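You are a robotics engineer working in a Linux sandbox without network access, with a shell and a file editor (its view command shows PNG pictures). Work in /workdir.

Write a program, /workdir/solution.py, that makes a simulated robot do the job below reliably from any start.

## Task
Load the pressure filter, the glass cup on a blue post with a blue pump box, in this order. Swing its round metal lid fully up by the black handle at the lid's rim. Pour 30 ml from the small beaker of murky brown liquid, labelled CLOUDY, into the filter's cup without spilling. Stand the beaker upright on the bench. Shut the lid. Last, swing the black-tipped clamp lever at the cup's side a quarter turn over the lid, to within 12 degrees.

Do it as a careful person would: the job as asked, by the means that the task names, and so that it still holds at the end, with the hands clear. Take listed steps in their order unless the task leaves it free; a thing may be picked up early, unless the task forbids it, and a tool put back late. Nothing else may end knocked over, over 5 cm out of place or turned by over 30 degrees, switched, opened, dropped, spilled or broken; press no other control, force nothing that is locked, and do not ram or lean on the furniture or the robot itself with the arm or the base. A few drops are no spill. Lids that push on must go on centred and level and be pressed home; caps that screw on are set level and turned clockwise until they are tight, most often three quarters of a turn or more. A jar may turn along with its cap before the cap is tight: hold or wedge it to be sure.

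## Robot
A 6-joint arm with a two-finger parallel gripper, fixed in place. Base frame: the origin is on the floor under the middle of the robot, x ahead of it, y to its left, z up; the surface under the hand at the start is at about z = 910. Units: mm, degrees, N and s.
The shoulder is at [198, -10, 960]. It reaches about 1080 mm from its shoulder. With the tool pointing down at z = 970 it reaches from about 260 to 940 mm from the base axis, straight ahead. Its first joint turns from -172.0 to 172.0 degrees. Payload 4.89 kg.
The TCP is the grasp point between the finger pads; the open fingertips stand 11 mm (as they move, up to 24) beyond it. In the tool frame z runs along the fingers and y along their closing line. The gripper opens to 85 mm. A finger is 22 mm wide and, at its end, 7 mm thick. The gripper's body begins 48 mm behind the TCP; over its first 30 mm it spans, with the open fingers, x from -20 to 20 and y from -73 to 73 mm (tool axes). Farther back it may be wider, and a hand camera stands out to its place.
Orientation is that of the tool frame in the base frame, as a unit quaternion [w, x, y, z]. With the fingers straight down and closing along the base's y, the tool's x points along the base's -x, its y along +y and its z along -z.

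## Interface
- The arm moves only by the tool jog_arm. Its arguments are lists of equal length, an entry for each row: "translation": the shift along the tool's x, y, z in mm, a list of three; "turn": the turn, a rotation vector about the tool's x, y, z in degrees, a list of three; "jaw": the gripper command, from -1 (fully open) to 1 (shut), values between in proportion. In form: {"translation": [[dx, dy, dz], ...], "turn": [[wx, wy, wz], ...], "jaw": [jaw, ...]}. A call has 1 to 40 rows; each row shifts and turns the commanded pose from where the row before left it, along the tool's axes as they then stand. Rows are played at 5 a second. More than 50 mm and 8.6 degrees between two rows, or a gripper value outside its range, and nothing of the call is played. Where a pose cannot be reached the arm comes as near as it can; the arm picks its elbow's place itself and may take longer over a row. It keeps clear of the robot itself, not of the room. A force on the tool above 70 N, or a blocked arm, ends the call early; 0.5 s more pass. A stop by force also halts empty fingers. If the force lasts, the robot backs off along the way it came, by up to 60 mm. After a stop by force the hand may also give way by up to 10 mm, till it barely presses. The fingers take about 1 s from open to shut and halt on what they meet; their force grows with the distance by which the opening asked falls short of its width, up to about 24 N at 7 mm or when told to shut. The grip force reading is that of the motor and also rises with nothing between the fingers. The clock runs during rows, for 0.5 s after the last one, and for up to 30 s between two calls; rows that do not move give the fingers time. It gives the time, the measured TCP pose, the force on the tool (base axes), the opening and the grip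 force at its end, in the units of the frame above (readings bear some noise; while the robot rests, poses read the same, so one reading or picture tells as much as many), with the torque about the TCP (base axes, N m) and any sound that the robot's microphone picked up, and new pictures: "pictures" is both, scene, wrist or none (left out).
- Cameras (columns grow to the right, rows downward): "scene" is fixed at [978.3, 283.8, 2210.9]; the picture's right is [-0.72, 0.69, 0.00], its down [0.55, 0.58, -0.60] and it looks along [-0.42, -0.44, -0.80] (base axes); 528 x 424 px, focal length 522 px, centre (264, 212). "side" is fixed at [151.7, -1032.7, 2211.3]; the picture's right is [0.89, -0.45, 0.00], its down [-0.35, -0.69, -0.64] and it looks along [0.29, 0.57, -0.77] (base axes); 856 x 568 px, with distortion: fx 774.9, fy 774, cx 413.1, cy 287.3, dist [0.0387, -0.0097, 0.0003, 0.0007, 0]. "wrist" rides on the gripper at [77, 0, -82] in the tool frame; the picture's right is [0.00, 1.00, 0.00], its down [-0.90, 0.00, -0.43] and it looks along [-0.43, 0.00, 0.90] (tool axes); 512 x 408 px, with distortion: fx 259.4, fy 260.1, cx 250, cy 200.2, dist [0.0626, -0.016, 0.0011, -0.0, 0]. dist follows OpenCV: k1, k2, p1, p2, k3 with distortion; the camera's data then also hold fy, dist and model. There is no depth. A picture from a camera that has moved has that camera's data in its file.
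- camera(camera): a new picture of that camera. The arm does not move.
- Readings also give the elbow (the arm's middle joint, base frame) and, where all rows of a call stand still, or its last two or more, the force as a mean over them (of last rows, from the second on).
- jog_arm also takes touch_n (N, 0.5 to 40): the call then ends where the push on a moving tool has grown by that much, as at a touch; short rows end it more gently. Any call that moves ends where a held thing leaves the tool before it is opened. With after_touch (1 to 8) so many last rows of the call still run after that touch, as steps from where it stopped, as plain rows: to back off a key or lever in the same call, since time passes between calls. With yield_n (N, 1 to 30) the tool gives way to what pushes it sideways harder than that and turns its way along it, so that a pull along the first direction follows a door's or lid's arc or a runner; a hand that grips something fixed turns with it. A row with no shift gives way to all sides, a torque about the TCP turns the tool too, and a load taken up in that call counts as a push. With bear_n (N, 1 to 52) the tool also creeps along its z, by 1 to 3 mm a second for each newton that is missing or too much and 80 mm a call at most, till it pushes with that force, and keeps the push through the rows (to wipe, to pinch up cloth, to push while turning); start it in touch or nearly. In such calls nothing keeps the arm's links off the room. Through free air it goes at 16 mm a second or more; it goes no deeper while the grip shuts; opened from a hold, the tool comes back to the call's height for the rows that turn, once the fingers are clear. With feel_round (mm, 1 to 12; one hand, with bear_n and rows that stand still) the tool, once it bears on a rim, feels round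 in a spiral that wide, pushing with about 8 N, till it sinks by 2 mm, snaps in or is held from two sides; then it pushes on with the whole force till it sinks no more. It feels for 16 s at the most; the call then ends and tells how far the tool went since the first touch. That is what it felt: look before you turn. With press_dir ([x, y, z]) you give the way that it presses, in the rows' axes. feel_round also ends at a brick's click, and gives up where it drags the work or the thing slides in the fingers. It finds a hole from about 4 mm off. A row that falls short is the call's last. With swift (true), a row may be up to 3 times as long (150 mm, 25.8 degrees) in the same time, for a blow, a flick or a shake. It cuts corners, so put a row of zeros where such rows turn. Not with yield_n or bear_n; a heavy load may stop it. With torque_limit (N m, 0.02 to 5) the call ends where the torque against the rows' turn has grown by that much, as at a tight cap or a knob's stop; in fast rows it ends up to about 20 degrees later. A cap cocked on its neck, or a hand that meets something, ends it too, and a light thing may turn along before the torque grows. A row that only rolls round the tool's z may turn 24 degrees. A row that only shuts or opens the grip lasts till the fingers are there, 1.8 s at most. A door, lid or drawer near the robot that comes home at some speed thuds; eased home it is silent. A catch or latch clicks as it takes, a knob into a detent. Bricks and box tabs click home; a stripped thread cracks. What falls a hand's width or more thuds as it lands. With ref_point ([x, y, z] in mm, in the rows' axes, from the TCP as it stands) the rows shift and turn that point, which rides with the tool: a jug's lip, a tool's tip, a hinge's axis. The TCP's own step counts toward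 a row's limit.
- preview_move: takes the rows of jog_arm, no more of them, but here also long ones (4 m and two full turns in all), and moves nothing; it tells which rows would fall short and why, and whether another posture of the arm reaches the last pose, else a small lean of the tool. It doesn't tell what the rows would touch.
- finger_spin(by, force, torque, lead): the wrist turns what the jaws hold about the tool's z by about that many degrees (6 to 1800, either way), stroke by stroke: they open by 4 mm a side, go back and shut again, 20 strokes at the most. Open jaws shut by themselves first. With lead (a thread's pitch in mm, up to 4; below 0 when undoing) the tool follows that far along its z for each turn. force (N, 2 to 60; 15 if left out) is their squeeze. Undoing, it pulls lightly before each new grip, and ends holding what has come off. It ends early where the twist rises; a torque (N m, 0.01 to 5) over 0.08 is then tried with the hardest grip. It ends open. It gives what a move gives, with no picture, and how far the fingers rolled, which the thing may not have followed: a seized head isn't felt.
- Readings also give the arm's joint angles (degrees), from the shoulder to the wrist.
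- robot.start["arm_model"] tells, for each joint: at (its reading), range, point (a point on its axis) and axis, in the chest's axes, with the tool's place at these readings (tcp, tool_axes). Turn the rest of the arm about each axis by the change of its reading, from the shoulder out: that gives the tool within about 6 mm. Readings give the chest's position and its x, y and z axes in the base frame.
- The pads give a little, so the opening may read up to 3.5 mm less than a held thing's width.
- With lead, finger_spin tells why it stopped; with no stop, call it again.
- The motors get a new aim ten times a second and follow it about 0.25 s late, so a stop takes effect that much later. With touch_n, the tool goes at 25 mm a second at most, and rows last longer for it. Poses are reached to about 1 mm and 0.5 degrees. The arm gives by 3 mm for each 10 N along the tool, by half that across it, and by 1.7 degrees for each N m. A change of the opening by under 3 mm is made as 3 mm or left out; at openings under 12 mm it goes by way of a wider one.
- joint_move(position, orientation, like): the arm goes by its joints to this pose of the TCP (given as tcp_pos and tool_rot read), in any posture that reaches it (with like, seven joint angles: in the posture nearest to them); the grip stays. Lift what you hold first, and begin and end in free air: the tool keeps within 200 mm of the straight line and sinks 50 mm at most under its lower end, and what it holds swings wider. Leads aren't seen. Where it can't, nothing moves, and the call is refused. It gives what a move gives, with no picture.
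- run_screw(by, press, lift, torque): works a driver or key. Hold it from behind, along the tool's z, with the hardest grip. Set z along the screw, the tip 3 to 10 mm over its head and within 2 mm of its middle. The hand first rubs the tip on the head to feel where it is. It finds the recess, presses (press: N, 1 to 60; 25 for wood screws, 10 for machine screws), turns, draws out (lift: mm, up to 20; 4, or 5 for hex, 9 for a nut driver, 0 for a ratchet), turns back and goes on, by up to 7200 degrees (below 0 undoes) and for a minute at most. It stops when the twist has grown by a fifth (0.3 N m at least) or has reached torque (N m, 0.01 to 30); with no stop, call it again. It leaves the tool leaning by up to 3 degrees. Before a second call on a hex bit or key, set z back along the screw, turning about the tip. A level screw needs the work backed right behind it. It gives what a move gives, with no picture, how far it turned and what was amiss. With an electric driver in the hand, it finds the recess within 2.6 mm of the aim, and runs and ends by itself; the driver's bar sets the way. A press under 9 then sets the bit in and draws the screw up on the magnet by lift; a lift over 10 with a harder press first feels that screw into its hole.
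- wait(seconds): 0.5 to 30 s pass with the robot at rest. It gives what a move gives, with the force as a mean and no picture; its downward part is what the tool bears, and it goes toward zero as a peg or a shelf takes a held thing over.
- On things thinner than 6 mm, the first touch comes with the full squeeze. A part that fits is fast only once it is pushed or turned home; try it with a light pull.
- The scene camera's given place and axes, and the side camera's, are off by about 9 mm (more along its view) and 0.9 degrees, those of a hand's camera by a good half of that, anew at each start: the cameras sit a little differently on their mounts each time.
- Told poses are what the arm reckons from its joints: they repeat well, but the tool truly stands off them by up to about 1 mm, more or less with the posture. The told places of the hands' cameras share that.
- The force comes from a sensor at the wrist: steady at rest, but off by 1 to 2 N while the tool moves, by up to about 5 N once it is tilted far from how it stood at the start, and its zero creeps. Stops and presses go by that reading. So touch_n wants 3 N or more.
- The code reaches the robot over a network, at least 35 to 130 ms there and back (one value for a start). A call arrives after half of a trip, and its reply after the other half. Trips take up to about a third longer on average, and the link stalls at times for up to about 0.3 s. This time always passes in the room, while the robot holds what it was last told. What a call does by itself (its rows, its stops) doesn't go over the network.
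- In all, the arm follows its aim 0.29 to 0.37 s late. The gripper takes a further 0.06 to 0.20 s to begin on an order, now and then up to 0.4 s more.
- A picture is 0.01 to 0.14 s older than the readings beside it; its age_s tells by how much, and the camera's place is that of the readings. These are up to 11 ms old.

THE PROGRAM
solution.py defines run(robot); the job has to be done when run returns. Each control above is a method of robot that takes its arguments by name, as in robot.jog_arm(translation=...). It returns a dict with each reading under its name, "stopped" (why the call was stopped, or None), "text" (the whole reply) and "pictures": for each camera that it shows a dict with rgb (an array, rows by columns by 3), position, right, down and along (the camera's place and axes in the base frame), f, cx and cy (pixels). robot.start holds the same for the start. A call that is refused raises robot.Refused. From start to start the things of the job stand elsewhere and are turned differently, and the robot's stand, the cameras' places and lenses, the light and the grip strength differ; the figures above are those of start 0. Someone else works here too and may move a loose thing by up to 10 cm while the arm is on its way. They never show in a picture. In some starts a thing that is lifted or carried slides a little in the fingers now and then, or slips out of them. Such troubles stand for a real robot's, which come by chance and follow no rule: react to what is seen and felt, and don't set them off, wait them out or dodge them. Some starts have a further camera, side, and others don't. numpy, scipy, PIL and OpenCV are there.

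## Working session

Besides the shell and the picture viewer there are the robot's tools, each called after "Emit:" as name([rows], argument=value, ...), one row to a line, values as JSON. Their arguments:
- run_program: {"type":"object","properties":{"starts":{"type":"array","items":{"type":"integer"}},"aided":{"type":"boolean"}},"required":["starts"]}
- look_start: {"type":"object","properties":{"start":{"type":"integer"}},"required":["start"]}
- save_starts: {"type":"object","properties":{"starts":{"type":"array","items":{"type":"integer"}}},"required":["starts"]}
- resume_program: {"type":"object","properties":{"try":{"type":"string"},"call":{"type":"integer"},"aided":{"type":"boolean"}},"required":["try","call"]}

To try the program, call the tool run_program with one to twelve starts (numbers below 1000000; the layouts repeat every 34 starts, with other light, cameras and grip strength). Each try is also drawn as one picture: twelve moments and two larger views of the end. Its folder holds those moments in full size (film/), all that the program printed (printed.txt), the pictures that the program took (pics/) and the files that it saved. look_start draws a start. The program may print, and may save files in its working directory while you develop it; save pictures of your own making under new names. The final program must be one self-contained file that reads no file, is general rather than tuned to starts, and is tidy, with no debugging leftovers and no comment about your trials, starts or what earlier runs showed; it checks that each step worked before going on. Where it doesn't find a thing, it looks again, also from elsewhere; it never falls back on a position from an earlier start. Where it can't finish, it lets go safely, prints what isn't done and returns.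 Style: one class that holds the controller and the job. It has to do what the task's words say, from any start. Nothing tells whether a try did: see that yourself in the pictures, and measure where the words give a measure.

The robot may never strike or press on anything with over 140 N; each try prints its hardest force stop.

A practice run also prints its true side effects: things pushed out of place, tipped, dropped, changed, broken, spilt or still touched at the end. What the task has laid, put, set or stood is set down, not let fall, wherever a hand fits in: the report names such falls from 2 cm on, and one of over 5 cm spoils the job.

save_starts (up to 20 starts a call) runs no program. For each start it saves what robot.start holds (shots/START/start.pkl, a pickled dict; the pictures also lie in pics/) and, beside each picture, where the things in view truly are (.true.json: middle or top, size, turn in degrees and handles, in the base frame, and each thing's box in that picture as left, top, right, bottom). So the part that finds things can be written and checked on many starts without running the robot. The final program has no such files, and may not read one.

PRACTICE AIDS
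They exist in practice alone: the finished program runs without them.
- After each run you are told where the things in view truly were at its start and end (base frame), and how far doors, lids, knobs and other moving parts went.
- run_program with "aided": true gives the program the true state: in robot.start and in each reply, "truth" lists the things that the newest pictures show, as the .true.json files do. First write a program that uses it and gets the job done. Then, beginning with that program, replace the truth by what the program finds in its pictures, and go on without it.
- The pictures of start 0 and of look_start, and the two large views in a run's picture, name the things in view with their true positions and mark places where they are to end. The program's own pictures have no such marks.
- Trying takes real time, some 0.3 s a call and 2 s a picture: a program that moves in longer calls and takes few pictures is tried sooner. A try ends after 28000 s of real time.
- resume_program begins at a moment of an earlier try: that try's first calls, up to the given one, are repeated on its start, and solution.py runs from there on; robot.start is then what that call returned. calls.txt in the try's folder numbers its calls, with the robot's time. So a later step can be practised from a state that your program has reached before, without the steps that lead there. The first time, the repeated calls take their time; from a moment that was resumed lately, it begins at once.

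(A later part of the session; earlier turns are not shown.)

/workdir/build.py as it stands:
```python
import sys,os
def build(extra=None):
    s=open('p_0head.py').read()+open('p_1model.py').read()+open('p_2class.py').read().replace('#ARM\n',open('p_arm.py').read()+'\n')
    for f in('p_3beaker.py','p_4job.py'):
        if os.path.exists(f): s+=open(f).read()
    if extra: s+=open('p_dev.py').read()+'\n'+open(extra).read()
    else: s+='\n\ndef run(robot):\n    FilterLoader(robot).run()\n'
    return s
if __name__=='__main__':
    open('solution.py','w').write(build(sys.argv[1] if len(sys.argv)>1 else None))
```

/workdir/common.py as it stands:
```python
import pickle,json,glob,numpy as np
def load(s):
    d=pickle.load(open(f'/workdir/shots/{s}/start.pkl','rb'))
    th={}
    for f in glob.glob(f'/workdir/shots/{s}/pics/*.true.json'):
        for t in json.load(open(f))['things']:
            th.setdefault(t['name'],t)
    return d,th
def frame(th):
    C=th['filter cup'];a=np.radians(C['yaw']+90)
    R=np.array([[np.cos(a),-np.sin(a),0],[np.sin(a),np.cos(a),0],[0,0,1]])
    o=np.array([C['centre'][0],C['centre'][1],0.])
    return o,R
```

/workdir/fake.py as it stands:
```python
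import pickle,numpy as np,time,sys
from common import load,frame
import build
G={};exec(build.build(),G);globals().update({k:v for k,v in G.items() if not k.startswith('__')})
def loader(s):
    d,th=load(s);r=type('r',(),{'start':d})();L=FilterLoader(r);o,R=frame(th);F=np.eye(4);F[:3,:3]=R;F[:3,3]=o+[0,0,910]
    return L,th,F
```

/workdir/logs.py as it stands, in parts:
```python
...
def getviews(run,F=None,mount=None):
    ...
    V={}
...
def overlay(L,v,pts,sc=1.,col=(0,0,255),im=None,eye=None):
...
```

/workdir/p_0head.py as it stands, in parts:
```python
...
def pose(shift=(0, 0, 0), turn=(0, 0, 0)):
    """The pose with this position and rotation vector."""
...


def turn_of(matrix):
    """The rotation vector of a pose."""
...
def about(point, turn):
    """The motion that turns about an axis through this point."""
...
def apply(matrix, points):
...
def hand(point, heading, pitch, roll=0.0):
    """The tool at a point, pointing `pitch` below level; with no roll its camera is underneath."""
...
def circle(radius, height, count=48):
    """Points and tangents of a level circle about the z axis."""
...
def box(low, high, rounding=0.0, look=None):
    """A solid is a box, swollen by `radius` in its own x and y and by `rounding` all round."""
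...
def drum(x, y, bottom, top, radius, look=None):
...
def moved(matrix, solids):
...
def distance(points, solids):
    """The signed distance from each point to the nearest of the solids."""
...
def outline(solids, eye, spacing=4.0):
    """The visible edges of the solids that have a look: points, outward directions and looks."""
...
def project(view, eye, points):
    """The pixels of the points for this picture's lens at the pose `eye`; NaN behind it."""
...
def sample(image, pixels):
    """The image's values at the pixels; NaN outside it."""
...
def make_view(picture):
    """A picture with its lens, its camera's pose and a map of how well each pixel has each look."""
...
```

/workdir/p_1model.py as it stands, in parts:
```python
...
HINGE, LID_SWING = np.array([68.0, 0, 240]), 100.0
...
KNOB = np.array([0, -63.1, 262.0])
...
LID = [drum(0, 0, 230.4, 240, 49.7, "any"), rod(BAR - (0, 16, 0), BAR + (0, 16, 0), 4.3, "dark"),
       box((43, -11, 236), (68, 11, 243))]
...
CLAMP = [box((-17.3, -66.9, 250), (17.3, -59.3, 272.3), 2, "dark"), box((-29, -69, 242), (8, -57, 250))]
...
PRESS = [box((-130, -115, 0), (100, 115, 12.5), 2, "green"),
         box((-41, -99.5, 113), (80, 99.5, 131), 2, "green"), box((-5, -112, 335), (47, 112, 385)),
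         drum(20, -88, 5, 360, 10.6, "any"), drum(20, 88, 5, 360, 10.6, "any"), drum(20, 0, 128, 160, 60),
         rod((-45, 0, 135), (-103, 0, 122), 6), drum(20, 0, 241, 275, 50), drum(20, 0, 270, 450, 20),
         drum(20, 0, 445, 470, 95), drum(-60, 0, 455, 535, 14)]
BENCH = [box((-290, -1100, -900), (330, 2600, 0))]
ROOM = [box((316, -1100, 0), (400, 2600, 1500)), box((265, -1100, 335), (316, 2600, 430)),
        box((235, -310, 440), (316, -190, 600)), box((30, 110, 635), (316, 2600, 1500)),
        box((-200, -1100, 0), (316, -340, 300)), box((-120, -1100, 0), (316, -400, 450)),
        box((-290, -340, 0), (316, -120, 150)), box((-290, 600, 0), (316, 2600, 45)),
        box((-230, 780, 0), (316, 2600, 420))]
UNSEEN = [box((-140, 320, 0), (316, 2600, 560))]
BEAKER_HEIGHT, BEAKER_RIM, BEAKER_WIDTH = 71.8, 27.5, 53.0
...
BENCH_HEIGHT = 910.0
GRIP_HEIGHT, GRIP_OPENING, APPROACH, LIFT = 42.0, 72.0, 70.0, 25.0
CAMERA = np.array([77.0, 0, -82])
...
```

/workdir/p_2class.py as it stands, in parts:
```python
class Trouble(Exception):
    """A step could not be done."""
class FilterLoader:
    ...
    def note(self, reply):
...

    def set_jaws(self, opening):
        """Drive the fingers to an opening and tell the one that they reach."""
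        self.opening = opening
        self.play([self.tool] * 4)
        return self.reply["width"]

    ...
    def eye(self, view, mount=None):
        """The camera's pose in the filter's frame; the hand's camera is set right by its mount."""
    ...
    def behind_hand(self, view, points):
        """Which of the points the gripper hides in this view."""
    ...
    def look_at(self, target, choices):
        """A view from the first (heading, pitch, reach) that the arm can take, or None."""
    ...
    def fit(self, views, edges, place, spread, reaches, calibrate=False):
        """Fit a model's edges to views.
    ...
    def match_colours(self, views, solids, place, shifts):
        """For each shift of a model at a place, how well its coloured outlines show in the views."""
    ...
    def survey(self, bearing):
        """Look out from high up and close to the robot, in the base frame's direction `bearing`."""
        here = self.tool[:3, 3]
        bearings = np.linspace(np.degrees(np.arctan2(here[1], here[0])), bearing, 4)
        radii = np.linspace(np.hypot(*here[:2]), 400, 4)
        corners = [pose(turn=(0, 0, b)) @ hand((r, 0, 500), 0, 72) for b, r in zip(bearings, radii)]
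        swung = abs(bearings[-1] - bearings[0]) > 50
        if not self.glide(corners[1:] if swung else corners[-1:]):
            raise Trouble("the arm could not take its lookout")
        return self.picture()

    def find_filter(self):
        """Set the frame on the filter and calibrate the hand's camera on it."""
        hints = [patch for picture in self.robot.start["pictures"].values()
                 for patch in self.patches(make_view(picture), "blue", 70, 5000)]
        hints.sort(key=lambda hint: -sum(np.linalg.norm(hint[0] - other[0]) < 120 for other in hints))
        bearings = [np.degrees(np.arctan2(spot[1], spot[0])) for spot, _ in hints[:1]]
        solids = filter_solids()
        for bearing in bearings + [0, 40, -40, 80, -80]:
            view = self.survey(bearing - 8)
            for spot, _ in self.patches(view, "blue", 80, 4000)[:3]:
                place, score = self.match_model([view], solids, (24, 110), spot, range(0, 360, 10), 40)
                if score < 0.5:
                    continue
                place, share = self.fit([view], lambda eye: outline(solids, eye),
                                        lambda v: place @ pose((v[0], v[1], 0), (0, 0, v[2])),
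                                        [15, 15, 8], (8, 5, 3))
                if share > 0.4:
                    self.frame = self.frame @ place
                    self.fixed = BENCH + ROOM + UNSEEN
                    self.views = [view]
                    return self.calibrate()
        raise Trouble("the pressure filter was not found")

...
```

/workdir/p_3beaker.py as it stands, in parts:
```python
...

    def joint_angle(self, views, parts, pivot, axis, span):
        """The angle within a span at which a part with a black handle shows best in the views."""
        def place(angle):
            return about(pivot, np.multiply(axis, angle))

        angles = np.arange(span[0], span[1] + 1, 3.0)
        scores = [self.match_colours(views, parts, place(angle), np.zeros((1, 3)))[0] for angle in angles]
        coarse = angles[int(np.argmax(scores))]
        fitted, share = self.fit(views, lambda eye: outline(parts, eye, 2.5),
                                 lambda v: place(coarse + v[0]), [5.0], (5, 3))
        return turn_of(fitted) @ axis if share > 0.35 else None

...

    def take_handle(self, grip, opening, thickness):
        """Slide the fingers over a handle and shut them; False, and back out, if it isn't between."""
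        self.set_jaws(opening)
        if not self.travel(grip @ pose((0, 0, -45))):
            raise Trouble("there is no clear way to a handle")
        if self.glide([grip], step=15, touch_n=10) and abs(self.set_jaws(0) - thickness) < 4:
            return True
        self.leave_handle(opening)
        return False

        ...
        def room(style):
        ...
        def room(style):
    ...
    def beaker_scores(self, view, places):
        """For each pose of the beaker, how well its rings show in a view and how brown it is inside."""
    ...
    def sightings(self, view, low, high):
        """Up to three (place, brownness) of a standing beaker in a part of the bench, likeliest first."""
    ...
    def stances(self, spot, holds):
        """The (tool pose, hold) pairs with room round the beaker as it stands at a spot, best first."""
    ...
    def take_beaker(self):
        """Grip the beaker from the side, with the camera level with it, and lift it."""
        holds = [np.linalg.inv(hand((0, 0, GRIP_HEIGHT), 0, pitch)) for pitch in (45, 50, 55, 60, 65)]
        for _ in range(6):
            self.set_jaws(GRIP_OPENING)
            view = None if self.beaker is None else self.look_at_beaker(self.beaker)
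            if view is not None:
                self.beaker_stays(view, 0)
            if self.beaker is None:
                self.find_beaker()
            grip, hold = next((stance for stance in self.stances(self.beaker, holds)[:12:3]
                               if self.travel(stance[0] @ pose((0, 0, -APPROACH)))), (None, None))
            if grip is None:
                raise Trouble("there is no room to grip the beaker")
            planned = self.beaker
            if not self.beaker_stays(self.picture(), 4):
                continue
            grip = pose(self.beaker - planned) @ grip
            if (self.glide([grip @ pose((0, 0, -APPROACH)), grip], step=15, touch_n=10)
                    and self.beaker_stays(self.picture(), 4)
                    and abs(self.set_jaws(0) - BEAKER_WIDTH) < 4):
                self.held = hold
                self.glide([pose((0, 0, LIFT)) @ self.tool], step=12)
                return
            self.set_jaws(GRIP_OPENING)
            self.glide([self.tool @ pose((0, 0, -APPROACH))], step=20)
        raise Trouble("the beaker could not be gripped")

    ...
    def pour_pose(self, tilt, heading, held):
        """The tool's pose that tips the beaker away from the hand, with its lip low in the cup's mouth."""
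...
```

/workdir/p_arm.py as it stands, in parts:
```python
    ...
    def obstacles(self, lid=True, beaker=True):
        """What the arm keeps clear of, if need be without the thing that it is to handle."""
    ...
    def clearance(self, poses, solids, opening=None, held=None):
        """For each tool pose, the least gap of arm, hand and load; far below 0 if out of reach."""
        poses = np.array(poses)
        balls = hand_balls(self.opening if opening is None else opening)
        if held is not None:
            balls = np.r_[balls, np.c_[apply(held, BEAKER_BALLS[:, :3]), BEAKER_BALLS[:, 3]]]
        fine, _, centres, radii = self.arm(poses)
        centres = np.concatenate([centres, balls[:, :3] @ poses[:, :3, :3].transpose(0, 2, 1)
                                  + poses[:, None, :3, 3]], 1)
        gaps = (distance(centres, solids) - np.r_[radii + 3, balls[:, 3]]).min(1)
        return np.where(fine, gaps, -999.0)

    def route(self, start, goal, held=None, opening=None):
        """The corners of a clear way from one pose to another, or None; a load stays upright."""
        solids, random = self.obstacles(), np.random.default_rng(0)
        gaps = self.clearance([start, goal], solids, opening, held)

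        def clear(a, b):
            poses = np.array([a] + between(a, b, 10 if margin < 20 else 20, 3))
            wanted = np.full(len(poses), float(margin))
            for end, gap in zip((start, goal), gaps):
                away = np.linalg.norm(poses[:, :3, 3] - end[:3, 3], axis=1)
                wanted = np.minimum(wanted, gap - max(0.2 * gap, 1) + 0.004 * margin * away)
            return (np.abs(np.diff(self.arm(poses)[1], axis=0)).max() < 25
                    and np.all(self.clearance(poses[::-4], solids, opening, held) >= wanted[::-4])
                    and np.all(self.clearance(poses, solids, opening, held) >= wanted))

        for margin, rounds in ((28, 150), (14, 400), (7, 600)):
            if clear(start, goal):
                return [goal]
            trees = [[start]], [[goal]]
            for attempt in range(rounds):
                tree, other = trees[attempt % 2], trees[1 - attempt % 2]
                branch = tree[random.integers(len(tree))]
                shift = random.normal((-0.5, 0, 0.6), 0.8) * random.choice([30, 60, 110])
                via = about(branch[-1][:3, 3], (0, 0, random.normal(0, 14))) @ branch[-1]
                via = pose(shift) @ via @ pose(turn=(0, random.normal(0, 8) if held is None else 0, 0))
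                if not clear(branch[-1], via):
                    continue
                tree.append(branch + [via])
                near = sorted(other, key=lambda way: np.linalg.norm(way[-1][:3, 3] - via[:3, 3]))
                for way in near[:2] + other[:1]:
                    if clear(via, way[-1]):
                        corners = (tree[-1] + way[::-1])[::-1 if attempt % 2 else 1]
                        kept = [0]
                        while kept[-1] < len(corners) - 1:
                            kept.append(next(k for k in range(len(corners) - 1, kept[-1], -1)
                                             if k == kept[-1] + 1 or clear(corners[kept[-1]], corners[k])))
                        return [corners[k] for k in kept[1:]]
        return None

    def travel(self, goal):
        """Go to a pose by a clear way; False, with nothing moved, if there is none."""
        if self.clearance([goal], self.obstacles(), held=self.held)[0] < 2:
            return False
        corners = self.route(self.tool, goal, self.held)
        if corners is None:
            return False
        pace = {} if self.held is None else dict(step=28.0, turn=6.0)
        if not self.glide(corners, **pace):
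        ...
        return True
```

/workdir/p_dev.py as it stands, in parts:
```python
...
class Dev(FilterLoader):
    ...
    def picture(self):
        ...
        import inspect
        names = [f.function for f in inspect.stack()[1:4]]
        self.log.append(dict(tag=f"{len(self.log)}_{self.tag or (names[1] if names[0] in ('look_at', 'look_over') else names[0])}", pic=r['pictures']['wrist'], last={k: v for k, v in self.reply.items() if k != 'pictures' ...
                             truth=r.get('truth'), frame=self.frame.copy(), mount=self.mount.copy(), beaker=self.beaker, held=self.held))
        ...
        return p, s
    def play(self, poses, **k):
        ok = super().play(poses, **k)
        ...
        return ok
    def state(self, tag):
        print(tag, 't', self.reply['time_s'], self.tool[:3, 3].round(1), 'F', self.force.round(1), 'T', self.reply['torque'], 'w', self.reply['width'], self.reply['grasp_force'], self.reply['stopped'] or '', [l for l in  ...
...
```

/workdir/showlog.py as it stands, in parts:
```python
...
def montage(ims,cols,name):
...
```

View /workdir/v/m.png

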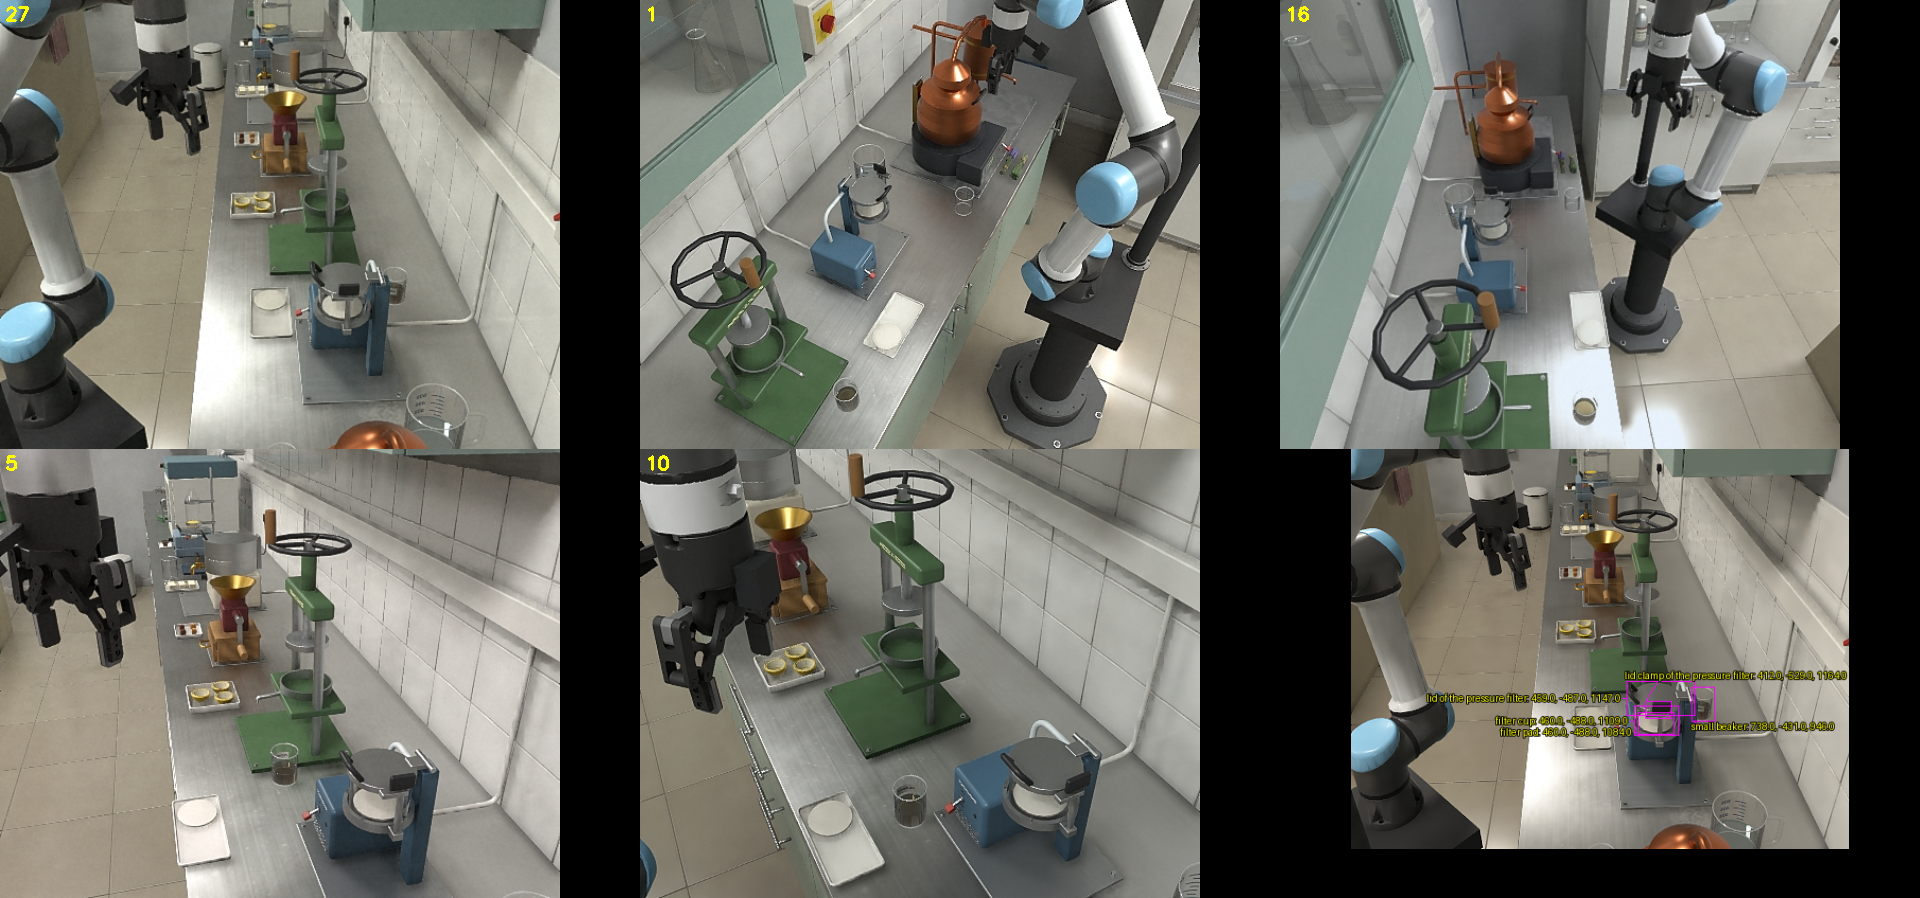

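```bash
cd /workdir && cat > t10.py <<'EOF'
from fake import *
from showlog import montage
import cv2
ims=[]
for s in range(34):
    d,th=load(s)
    for k,p in d['pictures'].items():
        if k=='wrist': continue
        v=make_view(p);c=project(v,v['eye'],np.array([[0,0,800.],[-150,-200,800],[-150,200,800]]));H,W=v['grey'].shape
        if (c>20).all() and (c[:,0]<W-20).all() and (c[:,1]<H-20).all():
            # top-down resample of the plate level
            g=np.mgrid[300:-400:-2.,400:-400:-2.];P=np.stack([g[0],g[1],0*g[0]+798],-1)
            im=np.nan_to_num(sample(v['rgb'],project(v,v['eye'],P)))[:,:,::-1];im=(255*(im/255)**.6).astype(np.uint8).copy()
            for x in range(-300,301,100):
                for y in range(-300,301,100): cv2.circle(im,((400-y)//2,(300-x)//2),1,(0,0,255),-1)
            cv2.putText(im,f'{s}{k}',(5,20),0,0.6,(0,255,255),2);ims.append(im)
print(len(ims));montage(ims[:12],4,'v/m.png')
EOF
python3 t10.py
```

```text
20
```

View /workdir/v/m.png

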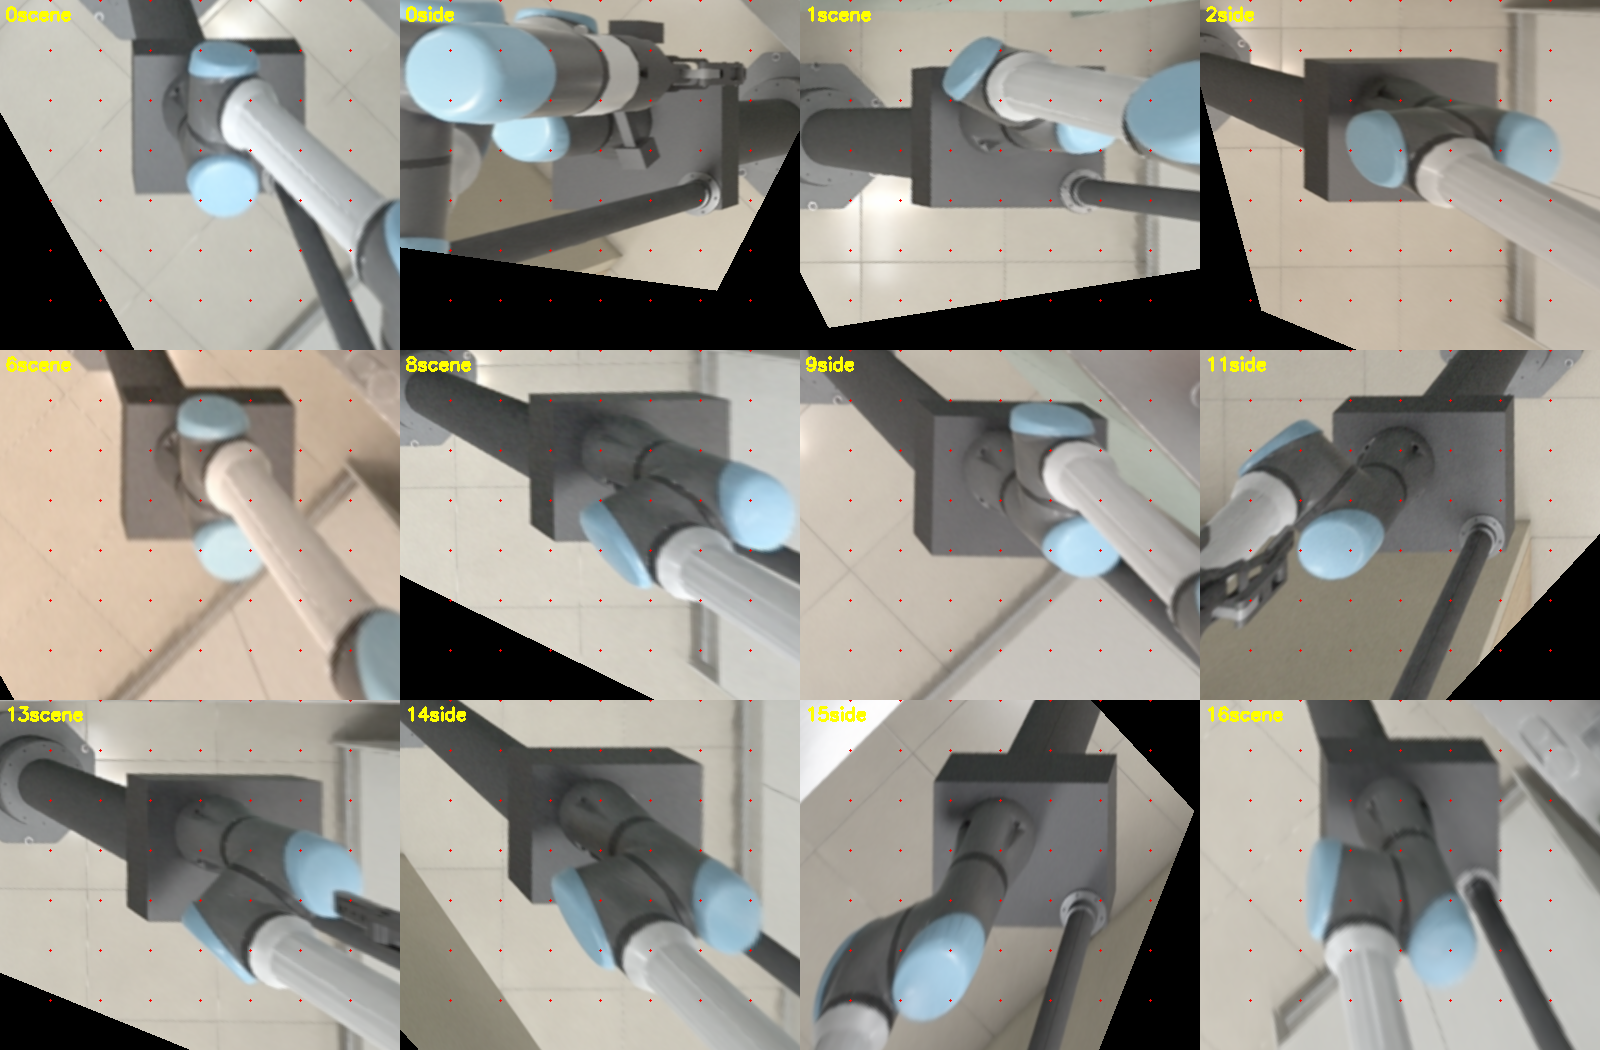

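```bash
cd /workdir && cat > t10.py <<'EOF'
from fake import *
from showlog import montage
import cv2
ims=[]
for s in range(34):
    d,th=load(s)
    for k,p in d['pictures'].items():
        if k=='wrist': continue
        v=make_view(p);H,W=v['grey'].shape
        P=np.array([[-145,-160,z] for z in range(800,2001,50)],float);c=project(v,v['eye'],P)
        ok=(c>0).all(1)&(c[:,0]<W)&(c[:,1]<H)
        if ok.any(): ims.append((P[ok,2].max(),s,k,p['rgb'][:,:,::-1].copy(),c[ok]))
ims.sort(key=lambda a:-a[0]);print([a[:3] for a in ims[:8]])
out=[]
for z,s,k,im,c in ims[:4]:
    for a in c: cv2.circle(im,tuple(a.astype(int).tolist()),1,(0,0,255),-1)
    out.append(cv2.resize(im,(480,int(480*im.shape[0]/im.shape[1]))))
montage(out,4,'v/m.png')
EOF
python3 t10.py
```

```text
[(np.float64(1650.0), 9, 'side'), (np.float64(1650.0), 20, 'side'), (np.float64(1600.0), 2, 'side'), (np.float64(1600.0), 25, 'side'), (np.float64(1600.0), 30, 'scene'), (np.float64(1550.0), 0, 'scene'), (np.float64(1550.0), 14, 'side'), (np.float64(1550.0), 17, 'scene')]
```

View /workdir/v/m.png

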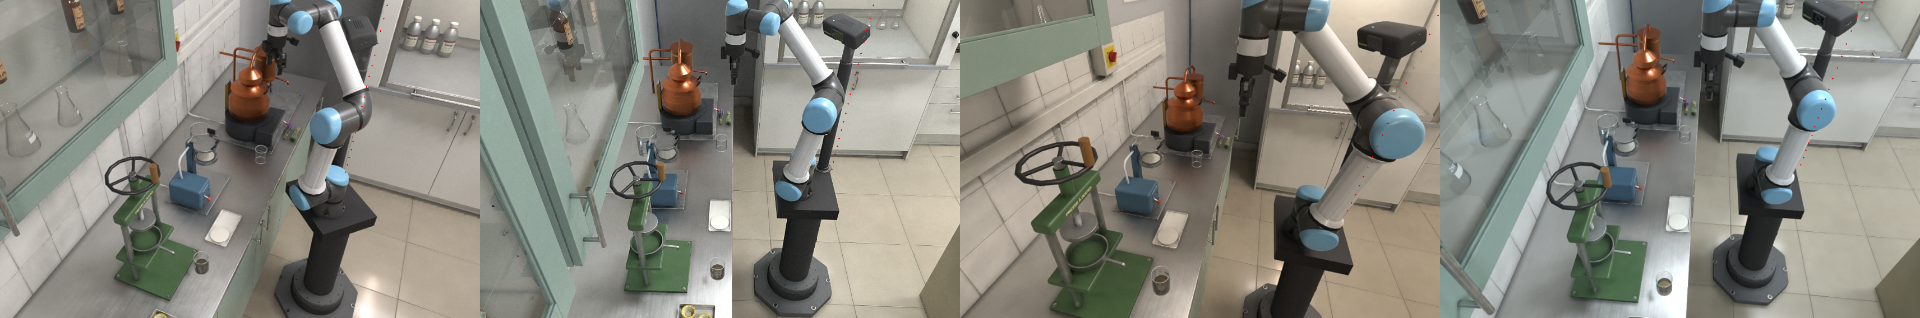

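```bash
cd /workdir && cat > t10.py <<'EOF'
from fake import *
from showlog import montage
import cv2,itertools
lo,hi=np.array([-165,-250,1500.]),np.array([-15,-90,1600.])
out=[]
for s,k in ((9,'side'),(20,'side'),(2,'side'),(25,'side')):
    d,th=load(s);p=d['pictures'][k];v=make_view(p);im=cv2.resize(p['rgb'][:,:,::-1],None,fx=2,fy=2)
    C=np.array(list(itertools.product(*zip(lo,hi))));c=project(v,v['eye'],C)*2
    for i in range(8):
        for j in range(i):
            if bin(i^j).count('1')==1: cv2.line(im,tuple(c[i].astype(int).tolist()),tuple(c[j].astype(int).tolist()),(0,0,255),1)
    for a in project(v,v['eye'],np.array([[-110,-170,z] for z in range(800,1500,50)],float))*2: cv2.circle(im,tuple(a.astype(int).tolist()),2,(0,255,0),-1)
    m=c.mean(0).astype(int);x0=max(m[0]-200,0);out.append(im[0:400,x0:x0+400])
montage(out,4,'v/m.png')
L,th,F=loader(27);L.frame=np.eye(4)
T=pose([270.6,-281.2,1420.0],Rotation.from_quat([0.087,0.996,-0.015,0.032]).as_rotvec(degrees=True))
print(L.clearance([T,L.tool],[box(lo,hi)]))
EOF
python3 t10.py
```

```text
[49.1366782  51.83215836]
```

View /workdir/v/m.png

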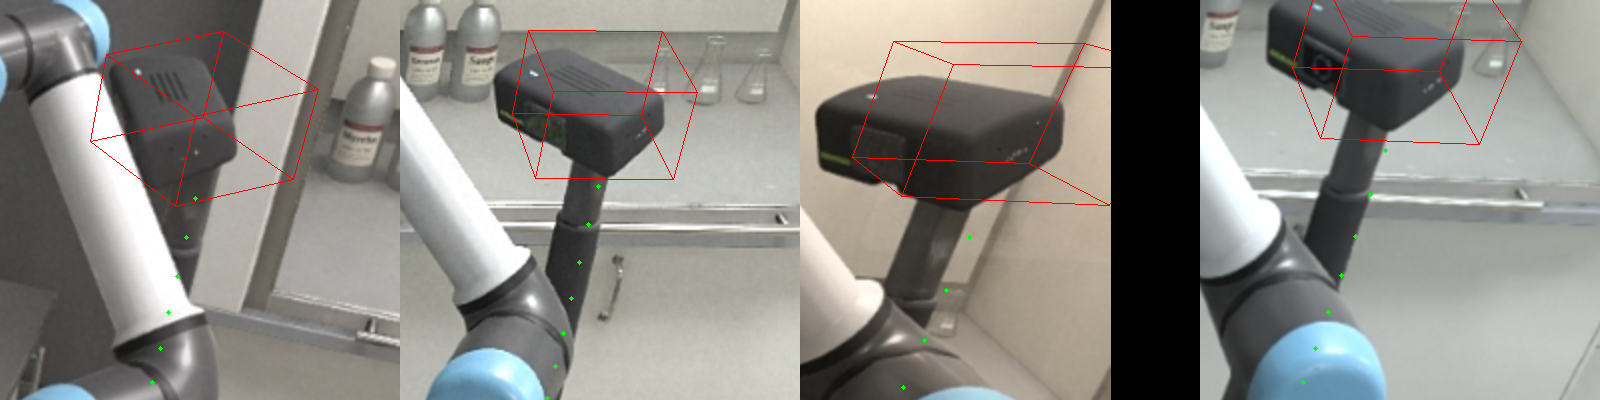

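```bash
cd /workdir && python3 - <<'EOF'
s=open('p_1model.py').read()
s=s.replace("UNSEEN = ","MAST = [drum(-90, -170, 700, 1500, 35), drum(-70, -170, 1480, 1600, 115)]\nUNSEEN = ")
s=s.replace("GRIP_HEIGHT, GRIP_OPENING, APPROACH, LIFT = 42.0,","GRIP_HEIGHT, GRIP_OPENING, APPROACH, LIFT = 43.0,")
open('p_1model.py','w').write(s)
s=open('p_arm.py').read()
s=s.replace("        gaps = (distance(centres, solids) - np.r_","        solids = solids + moved(np.linalg.inv(self.frame), MAST)\n        gaps = (distance(centres, solids) - np.r_")
open('p_arm.py','w').write(s)
s=open('p_2class.py').read()
old=s[s.index("        radii = np.linspace(np.hypot(*here[:2]), 400, 4)"):s.index("        swung = abs(")]
new='''        for radius in range(400, 560, 25):
            radii = np.linspace(np.hypot(*here[:2]), radius, 4)
            corners = [pose(turn=(0, 0, b)) @ hand((r, 0, 500), 0, 72) for b, r in zip(bearings, radii)]
            if self.clearance(corners[-1:], [])[0] > 25:
                break
'''
s=s.replace(old,new)
open('p_2class.py','w').write(s)
s=open('p_3beaker.py').read()
s=s.replace("holds = [np.linalg.inv(hand((0, 0, GRIP_HEIGHT), 0, pitch)) for pitch in (45, 50, 55, 60, 65)]","holds = [pose((0, 0, 6)) @ np.linalg.inv(hand((0, 0, GRIP_HEIGHT), 0, pitch))\n                 for pitch in (45, 50, 55, 60, 65)]")
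old=s[s.index("    def joint_angle"):s.index("    def take_handle")]
new='''    def joint_angle(self, views, parts, pivot, axis, span, expected):
        """The angle within a span at which a part with a black handle fits the views best, or None."""
        def place(angle):
            return about(pivot, np.multiply(axis, angle))

        angles = np.arange(span[0], span[1] + 1, 3.0)
        scores = [self.match_colours(views, parts, place(angle), np.zeros((1, 3)))[0] for angle in angles]
        fitted, share = max((self.fit(views, lambda eye: outline(parts, eye, 2.5),
                                      lambda v: place(rough + v[0]), [5.0], (5, 3))
                             for rough in (angles[np.argmax(scores)], expected)), key=lambda fit: fit[1])
        return turn_of(fitted) @ axis if share > 0.4 else None

    def measure_lid(self):
        """Look at the lid from one side and note how far it is open."""
        for headings in ((-45, -35, 40), (40, 30), (-20, 20)):
            view = self.look_at((25, 0, 280), [(heading, pitch, 250) for heading in headings for pitch in (45, 55)])
            angle = None if view is None else self.joint_angle([view], LID, HINGE, (0, 1, 0), (-3, 105), self.lid)
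            if angle is not None:
                self.lid = float(np.clip(angle, 0, LID_SWING))
                return angle
        raise Trouble("the lid could not be made out")

    def measure_clamp(self):
        """Look down on the clamp and note how far it is turned."""
        for heading in (0, 25, -25):
            view = self.look_at(KNOB, [(heading, pitch, 190) for pitch in (80, 70, 60)])
            angle = None if view is None else self.joint_angle([view], CLAMP, KNOB, (0, 0, -1), (-12, 102), self.clamp)
            if angle is not None:
                self.clamp = float(angle)
                return angle
        raise Trouble("the clamp could not be made out")

'''
s=s.replace(old,new)
open('p_3beaker.py','w').write(s)
EOF
cat > t10.py <<'EOF'
from fake import *
L,th,F=loader(27);L.frame=np.eye(4)
T=pose([270.6,-281.2,1420.0],Rotation.from_quat([0.087,0.996,-0.015,0.032]).as_rotvec(degrees=True))
print(L.clearance([T,L.tool],[]))
for s in range(34):
    L,th,F=loader(s);P=[]
    def play(p,**k): P.extend(p);return True
    L.play=play;L.picture=lambda:None
    b=np.degrees(np.arctan2(*apply(F,(24,110,0))[1::-1]))
    L.survey(b-8);m=L.clearance([L.tool]+P,[])
    L.frame=F;Q=[np.linalg.inv(F)@pose((0,0,910))@p for p in P]
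    L.fixed=BENCH+ROOM+moved(pose((0,460,0)),PRESS);L.apparatus=moved(pose((0,460,0)),PRESS)
    cl=L.clearance(Q[-1:],L.obstacles())
    B=[apply(np.linalg.inv(F),th['small beaker']['centre'])] if 'small beaker' in th else []
    holds = [pose((0, 0, 6)) @ np.linalg.inv(hand((0, 0, GRIP_HEIGHT), 0, pitch)) for pitch in (45, 50, 55, 60, 65)]
    o=''
    if B and B[0][1]>0:
        L.beaker=np.r_[B[0][:2],0];st=L.stances(L.beaker,holds)
        if st:
            g,h=st[0];L.held=h;room=lambda hd:L.clearance([L.pour_pose(t,hd,h) for t in (0,20,40,60,70,80)],L.obstacles(),53,h).min()
            L.lid=100;hd=max(range(-120,31,5),key=room)
            o=f"pitch {np.degrees(np.arcsin(-g[2,2])):.0f} head {np.degrees(np.arctan2(g[1,2],g[0,2])):.0f} gap {L.clearance([g],L.obstacles(beaker=False),72)[0]:.0f} pour {hd} {room(hd):.0f}"
        else: o='NO STANCE'
    print(s,'mast',m[0].round(),m.min().round(),'r',np.hypot(*P[-1][:2,3]).round(),cl.round(),L.beaker.round() if B and L.beaker is not None else '',o)
EOF
python3 t10.py
```

```text
[ 4.11129184 10.63731728]
0 mast -5.0 -27.0 r 450.0 [30.] [-262.  308.    0.] pitch 45 head 0 gap 30 pour -65 13
1 mast 57.0 39.0 r 400.0 [39.] [-181.  430.    0.] pitch 45 head 0 gap 30 pour -65 13
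2 mast 52.0 46.0 r 400.0 [52.] [-190.  434.    0.] pitch 45 head 0 gap 30 pour -65 13
3 mast 57.0 48.0 r 400.0 [48.] [ 21. 277.   0.] pitch 45 head 6 gap 19 pour -65 13
4 mast 42.0 42.0 r 400.0 [53.] [128. 325.   0.] pitch 45 head 45 gap 17 pour -65 13
5 mast 54.0 38.0 r 425.0 [38.] [-66. 313.   0.] pitch 45 head 0 gap 17 pour -65 13
6 mast -14.0 -14.0 r 400.0 [33.] [-252.  431.    0.] pitch 45 head 0 gap 30 pour -65 13
7 mast -41.0 -41.0 r 425.0 [38.] [-121.  231.    0.] pitch 45 head 0 gap 30 pour -65 13
8 mast 61.0 34.0 r 400.0 [39.] [-129.  222.    0.] pitch 45 head 0 gap 30 pour -65 13
9 mast -8.0 -8.0 r 400.0 [35.] [-175.  410.    0.] pitch 45 head 0 gap 30 pour -65 13
10 mast 52.0 28.0 r 400.0 [28.] [-115.  185.    0.] pitch 45 head 0 gap 23 pour -65 13
11 mast 54.0 54.0 r 400.0 [55.] [-191.  399.    0.] pitch 45 head 0 gap 30 pour -65 13
12 mast 51.0 28.0 r 400.0 [48.] [-110.  179.    0.] pitch 45 head 0 gap 17 pour -65 13
13 mast 53.0 25.0 r 400.0 [44.] [ 53. 287.   0.] pitch 45 head 15 gap 17 pour -65 13
14 mast 62.0 41.0 r 400.0 [55.] [-183.  452.    0.] pitch 45 head 0 gap 30 pour -65 13
15 mast 49.0 26.0 r 400.0 [26.] [ 77. 303.   0.] pitch 45 head 30 gap 15 pour -65 13
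16 mast 56.0 46.0 r 400.0 [46.] [-211.  442.    0.] pitch 45 head 0 gap 30 pour -65 13
17 mast 52.0 39.0 r 400.0 [39.] [-254.  407.    0.] pitch 45 head 0 gap 30 pour -65 13
18 mast 12.0 12.0 r 400.0 [49.] [146. 235.   0.] pitch 45 head -12 gap 15 pour -65 13
19 mast 48.0 48.0 r 400.0 [52.] [-198.  463.    0.] pitch 45 head 0 gap 30 pour -65 13
20 mast 60.0 49.0 r 400.0 [49.] [-237.  491.    0.] pitch 45 head 0 gap 30 pour -65 13
21 mast 59.0 27.0 r 525.0 [27.] [ -3. 279.   0.] pitch 45 head 3 gap 24 pour -65 13
22 mast 50.0 33.0 r 400.0 [33.] [-124.  189.    0.] pitch 45 head 0 gap 30 pour -65 13
23 mast 71.0 22.0 r 400.0 [32.] [-13. 227.   0.] pitch 45 head -18 gap 15 pour -65 13
24 mast 63.0 42.0 r 400.0 [46.] [-133.  197.    0.] pitch 45 head 0 gap 30 pour -65 13
25 mast 64.0 45.0 r 400.0 [49.] [-212.  517.    0.] pitch 45 head 0 gap 26 pour -65 13
26 mast 58.0 54.0 r 400.0 [55.] [-203.  354.    0.] pitch 45 head 0 gap 30 pour -65 13
27 mast 11.0 11.0 r 550.0 [25.] [156. 237.   0.] pitch 55 head -12 gap 15 pour -50 12
28 mast 57.0 45.0 r 400.0 [45.] [  8. 305.   0.] pitch 45 head 30 gap 19 pour -65 13
29 mast 60.0 30.0 r 425.0 [30.] [-178.  505.    0.] pitch 45 head 0 gap 30 pour -65 13
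30 mast 49.0 33.0 r 400.0 [45.] [-235.  394.    0.] pitch 45 head 0 gap 30 pour -65 13
31 mast 66.0 53.0 r 400.0 [53.] [119. 240.   0.] pitch 45 head -9 gap 16 pour -65 13
32 mast 58.0 30.0 r 450.0 [30.] [-83. 269.   0.] pitch 45 head 0 gap 30 pour -65 13
33 mast 53.0 51.0 r 400.0 [55.] [-24. 204.   0.] pitch 45 head -60 gap 15 pour -65 13
```

```bash
cd /workdir && python3 - <<'EOF'
s=open('p_2class.py').read()
old=s[s.index("    def play(self"):s.index("    def set_jaws")]
new='''    def rows(self, poses):
        """The arguments that lead the tool from where it is through the poses, a row to each."""
        steps = [np.linalg.inv(a) @ b for a, b in zip([self.tool] + poses, poses)]
        return dict(translation=[step[:3, 3].tolist() for step in steps],
                    turn=[turn_of(step).tolist() for step in steps],
                    jaw=[1 - 2 * self.opening / 85] * len(steps))

    def play(self, poses, **options):
        """Run through the poses; False if the arm was stopped or fell short."""
        for first in range(0, len(poses), 40):
            chunk = list(poses[first:first + 40])
            self.note(self.robot.jog_arm(**self.rows(chunk), **options))
            miss = np.linalg.inv(self.tool) @ chunk[-1]
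            if (self.reply["stopped"] or np.linalg.norm(miss[:3, 3]) > 15
                    or np.linalg.norm(turn_of(miss)) > 5):
                return False
        return True

    def glide(self, corners, step=40.0, turn=6.5, **options):
        """Go straight from corner to corner, starting and stopping softly on each leg."""
        poses, start = [], self.tool
        for end in corners:
            swing, shift = turn_of(np.linalg.inv(start) @ end), end[:3, 3] - start[:3, 3]
            count = int(max(np.linalg.norm(shift) / step, np.linalg.norm(swing) / turn)) + 3
            speeds = np.minimum(np.minimum(np.arange(count), np.arange(count)[::-1]) + 0.6, 2.1)
            poses += [pose(shift * part) @ start @ pose(turn=swing * part)
                      for part in np.cumsum(speeds) / speeds.sum()]
            start = end
        return self.play(poses, **options)

    def passable(self, corners):
        """Whether the robot's own preview lets the arm go straight from corner to corner."""
        return not self.robot.preview_move(**self.rows(corners))["text"].startswith("would fall short")

'''
s=s.replace(old,new)
old=s[s.index("        for radius in range(400, 560, 25):"):s.index("    def find_filter")]
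new='''        for radius in range(400, 580, 30):
            radii = np.linspace(np.hypot(*here[:2]), radius, 4)
            corners = [pose(turn=(0, 0, b)) @ hand((r, 0, 500), 0, 72) for b, r in zip(bearings, radii)]
            corners = corners[1:] if abs(bearings[-1] - bearings[0]) > 50 else corners[-1:]
            if self.passable(corners):
                if not self.glide(corners) and self.reply["stopped"]:
                    raise Trouble(f"the arm was stopped on the way to its lookout ({self.reply['stopped']})")
                break
        return self.picture()

'''
s=s.replace(old,new)
open('p_2class.py','w').write(s)
s=open('p_arm.py').read()
old=s[s.index("    def route(self"):s.index("        gaps = self.clearance([start, goal]")]
s=s.replace(old,'''    def route(self, start, goal, seed, held=None, opening=None):
        """The corners of a clear way from one pose to another, or None; a load stays upright."""
        solids, random = self.obstacles(), np.random.default_rng(seed)
''')
s=s.replace("            if clear(start, goal):\n","            if seed == 0 and clear(start, goal):\n")
old=s[s.index("        corners = self.route(self.tool, goal, self.held)"):]
s=s.replace(old,'''        for seed in range(4):
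            corners = self.route(self.tool, goal, seed, self.held)
            if corners is None:
                break
            if self.passable(corners):
                if not self.glide(corners, *(() if self.held is None else (28.0, 6.0))):
                    raise Trouble(f"the arm did not get through on its way ({self.reply['stopped']})")
                return True
        return False
''')
s=s.replace('''                        while kept[-1] < len(corners) - 1:
                            kept.append(next(k for k in range(len(corners) - 1, kept[-1], -1)
                                             if k == kept[-1] + 1 or clear(corners[kept[-1]], corners[k])))
''','''                        while kept[-1] < len(corners) - 1:
                            last = len(corners) - 1 - (seed > 0 and len(kept) == 1)
                            kept.append(next(k for k in range(last, kept[-1], -1)
                                             if k == kept[-1] + 1 or clear(corners[kept[-1]], corners[k])))
''')
open('p_arm.py','w').write(s)
s=open('p_dev.py').read()
s=s.replace("    def state(self, tag):","""    def passable(self, c):
        ok = super().passable(c)
        if not ok or not TIMES: print('  preview', self.robot.preview_move(**self.rows(c))['text'][:110])
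        return ok
    def state(self, tag):""")
open('p_dev.py','w').write(s)
EOF
python3 build.py x4.py
```

```text
(no output)
```

Emit:
run_program(starts=[27], aided=true)

```text
start 27: the program ran to its end; ended at 73 s after 46 calls; force stops 0; side effects: none; picture: runs/011_start27/film.png
truly, at the start (base frame, mm): lid of the pressure filter middle [459.0, -487.0, 1147.0], turned to -0.0 degrees (shut 0.0, open 100.0); small beaker middle [738.0, -431.0, 946.0], turned -2.0 degrees; filter cup middle [460.0, -488.0, 1109.0], turned -135.0 degrees; extraction bench worktop top [999.0, 26.0, 910.0], turned -135.0 degrees; lid clamp of the pressure filter middle [412.0, -529.0, 1164.0], turned to 0.0 degrees (shut 0.0, open 90.0); filter pad middle [460.0, -488.0, 1084.0], turned 45.0 degrees
truly, at the end (base frame, mm): lid of the pressure filter middle [459.0, -487.0, 1147.0], turned to -0.0 degrees (shut 0.0, open 100.0); small beaker middle [738.0, -431.0, 946.0], turned -2.0 degrees; filter cup middle [460.0, -488.0, 1109.0], turned -135.0 degrees; lid clamp of the pressure filter middle [412.0, -529.0, 1164.0], turned to 0.0 degrees (shut 0.0, open 90.0); filter pad middle [460.0, -488.0, 1084.0], turned 45.0 degrees; pump switch of the pressure filter middle [499.0, -351.0, 971.0], turned to -0.0 degrees (shut 0.0, open 50.0); platen of the peel press middle [799.0, -177.0, 1192.0], slid to 0.0 (shut 0.0, open 100.0); filter pad tray middle [508.0, -253.0, 914.0], turned 45.0 degrees; filter pad middle [537.0, -224.0, 916.0], turned 45.0 degrees; measuring jug middle [417.0, -743.0, 975.0], turned 135.0 degrees
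truly, parts that move: lid of the pressure filter turns from 0 (shut) to 100 (open) degrees: -0 at the start, -0 to -0 on the way, -0 at the end; lid clamp of the pressure filter turns from 0 (shut) to 90 (open) degrees: 0 at the start, 0 to 0 on the way, 0 at the end; pump switch of the pressure filter turns from 0 (shut) to 50 (open) degrees: -0 at the start, -0 to -0 on the way, -0 at the end; power dial of the extraction isolator turns from 0 (shut) to 90 (open) degrees: 90 at the start, 90 to 90 on the way, 90 at the end; platen of the peel press slides from 0 (shut) to 100 (open) mm: 0 at the start, 0 to 0 on the way, 0 at the end; handwheel of the peel press turns from 0 (shut) to 1080 (open) degrees: 0 at the start, 0 to 0 on the way, 0 at the end; head of the copper still turns from 0 (shut) to 92 (open) degrees: -0 at the start, -0 to -0 on the way, -0 at the end; crank of the resin mill turns from 0 (shut) to 360 (open) degrees: 0 at the start, 0 to 0 on the way, 0 at the end
  preview would fall short: row 1 (row 1: the arm would meet the robot's body; short by 24.0 mm and 41.0 degrees; no cle
  preview would fall short: row 1 (row 1: the arm would meet the robot's body; short by 37.0 mm and 38.0 degrees; no cle
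  preview would fall short: row 1 (row 1: the arm would meet the robot's body; short by 45.0 mm and 29.0 degrees; no cle
  preview every row is in reach
EXC Trouble('the beaker of brown liquid was not found') [('run', 980), ('find_beaker', 865)]
```

```bash
cd /workdir && cat > t9.py <<'EOF'
from logs import *
L,V,th,F=getviews(sys.argv[1]);print(list(V));ims=[]
B=apply(np.linalg.inv(F),th['small beaker']['centre'])*[1,1,0]
for tag in sys.argv[2:]:
    v=[V[k] for k in V if k.split('_')[0]==tag][0]
    r,b=L.beaker_scores(v,pose(B)[None]);p,sh=L.fit([v],beaker_edges,lambda u:pose(B+(u[0],u[1],0)),[5,5],(5,3))
    print(tag,r.round(2),b.round(2),p[:2,3].round(1),round(sh,2),L.behind_hand(v,B[None]+(0,0,20)),[(p[:2].round().tolist(),round(b,2)) for p,b in L.sightings(v,(-290,-300),(290,750))])
    im=overlay(L,v,circle(40,0,12)[0]+B,1.2);cv2.putText(im,tag,(5,20),0,0.6,(0,255,255),2);ims.append(im)
montage(ims,3,'v/m.png')
EOF
python3 t9.py 011_start27 6 7 8 9 10 11
```

```text
['0_survey', '1_calibrate', '2_calibrate', '3_calibrate', '4_calibrate', '5_find_press', '6_find_beaker', '7_find_beaker', '8_find_beaker', '9_find_beaker', '10_find_beaker', '11_look_at_beaker', '12_look_at_beaker']
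6 [0.31] [0.79] [154.7 234.7] 0.36 [False] []
7 [0.09] [1.] [154.4 239.1] 0.24 [False] []
8 [0.39] [0.75] [157.  237.2] 0.45 [False] []
9 [0.37] [0.96] [155.  236.9] 0.41 [False] []
10 [0.25] [0.49] [155.  236.3] 0.89 [ True] [([-127.0, -250.0], np.float64(0.1)), ([245.0, 126.0], np.float64(0.0))]
11 [0.] [0.] [156.3 236.9] 0.0 [ True] [([-127.0, -250.0], np.float64(0.0))]
```

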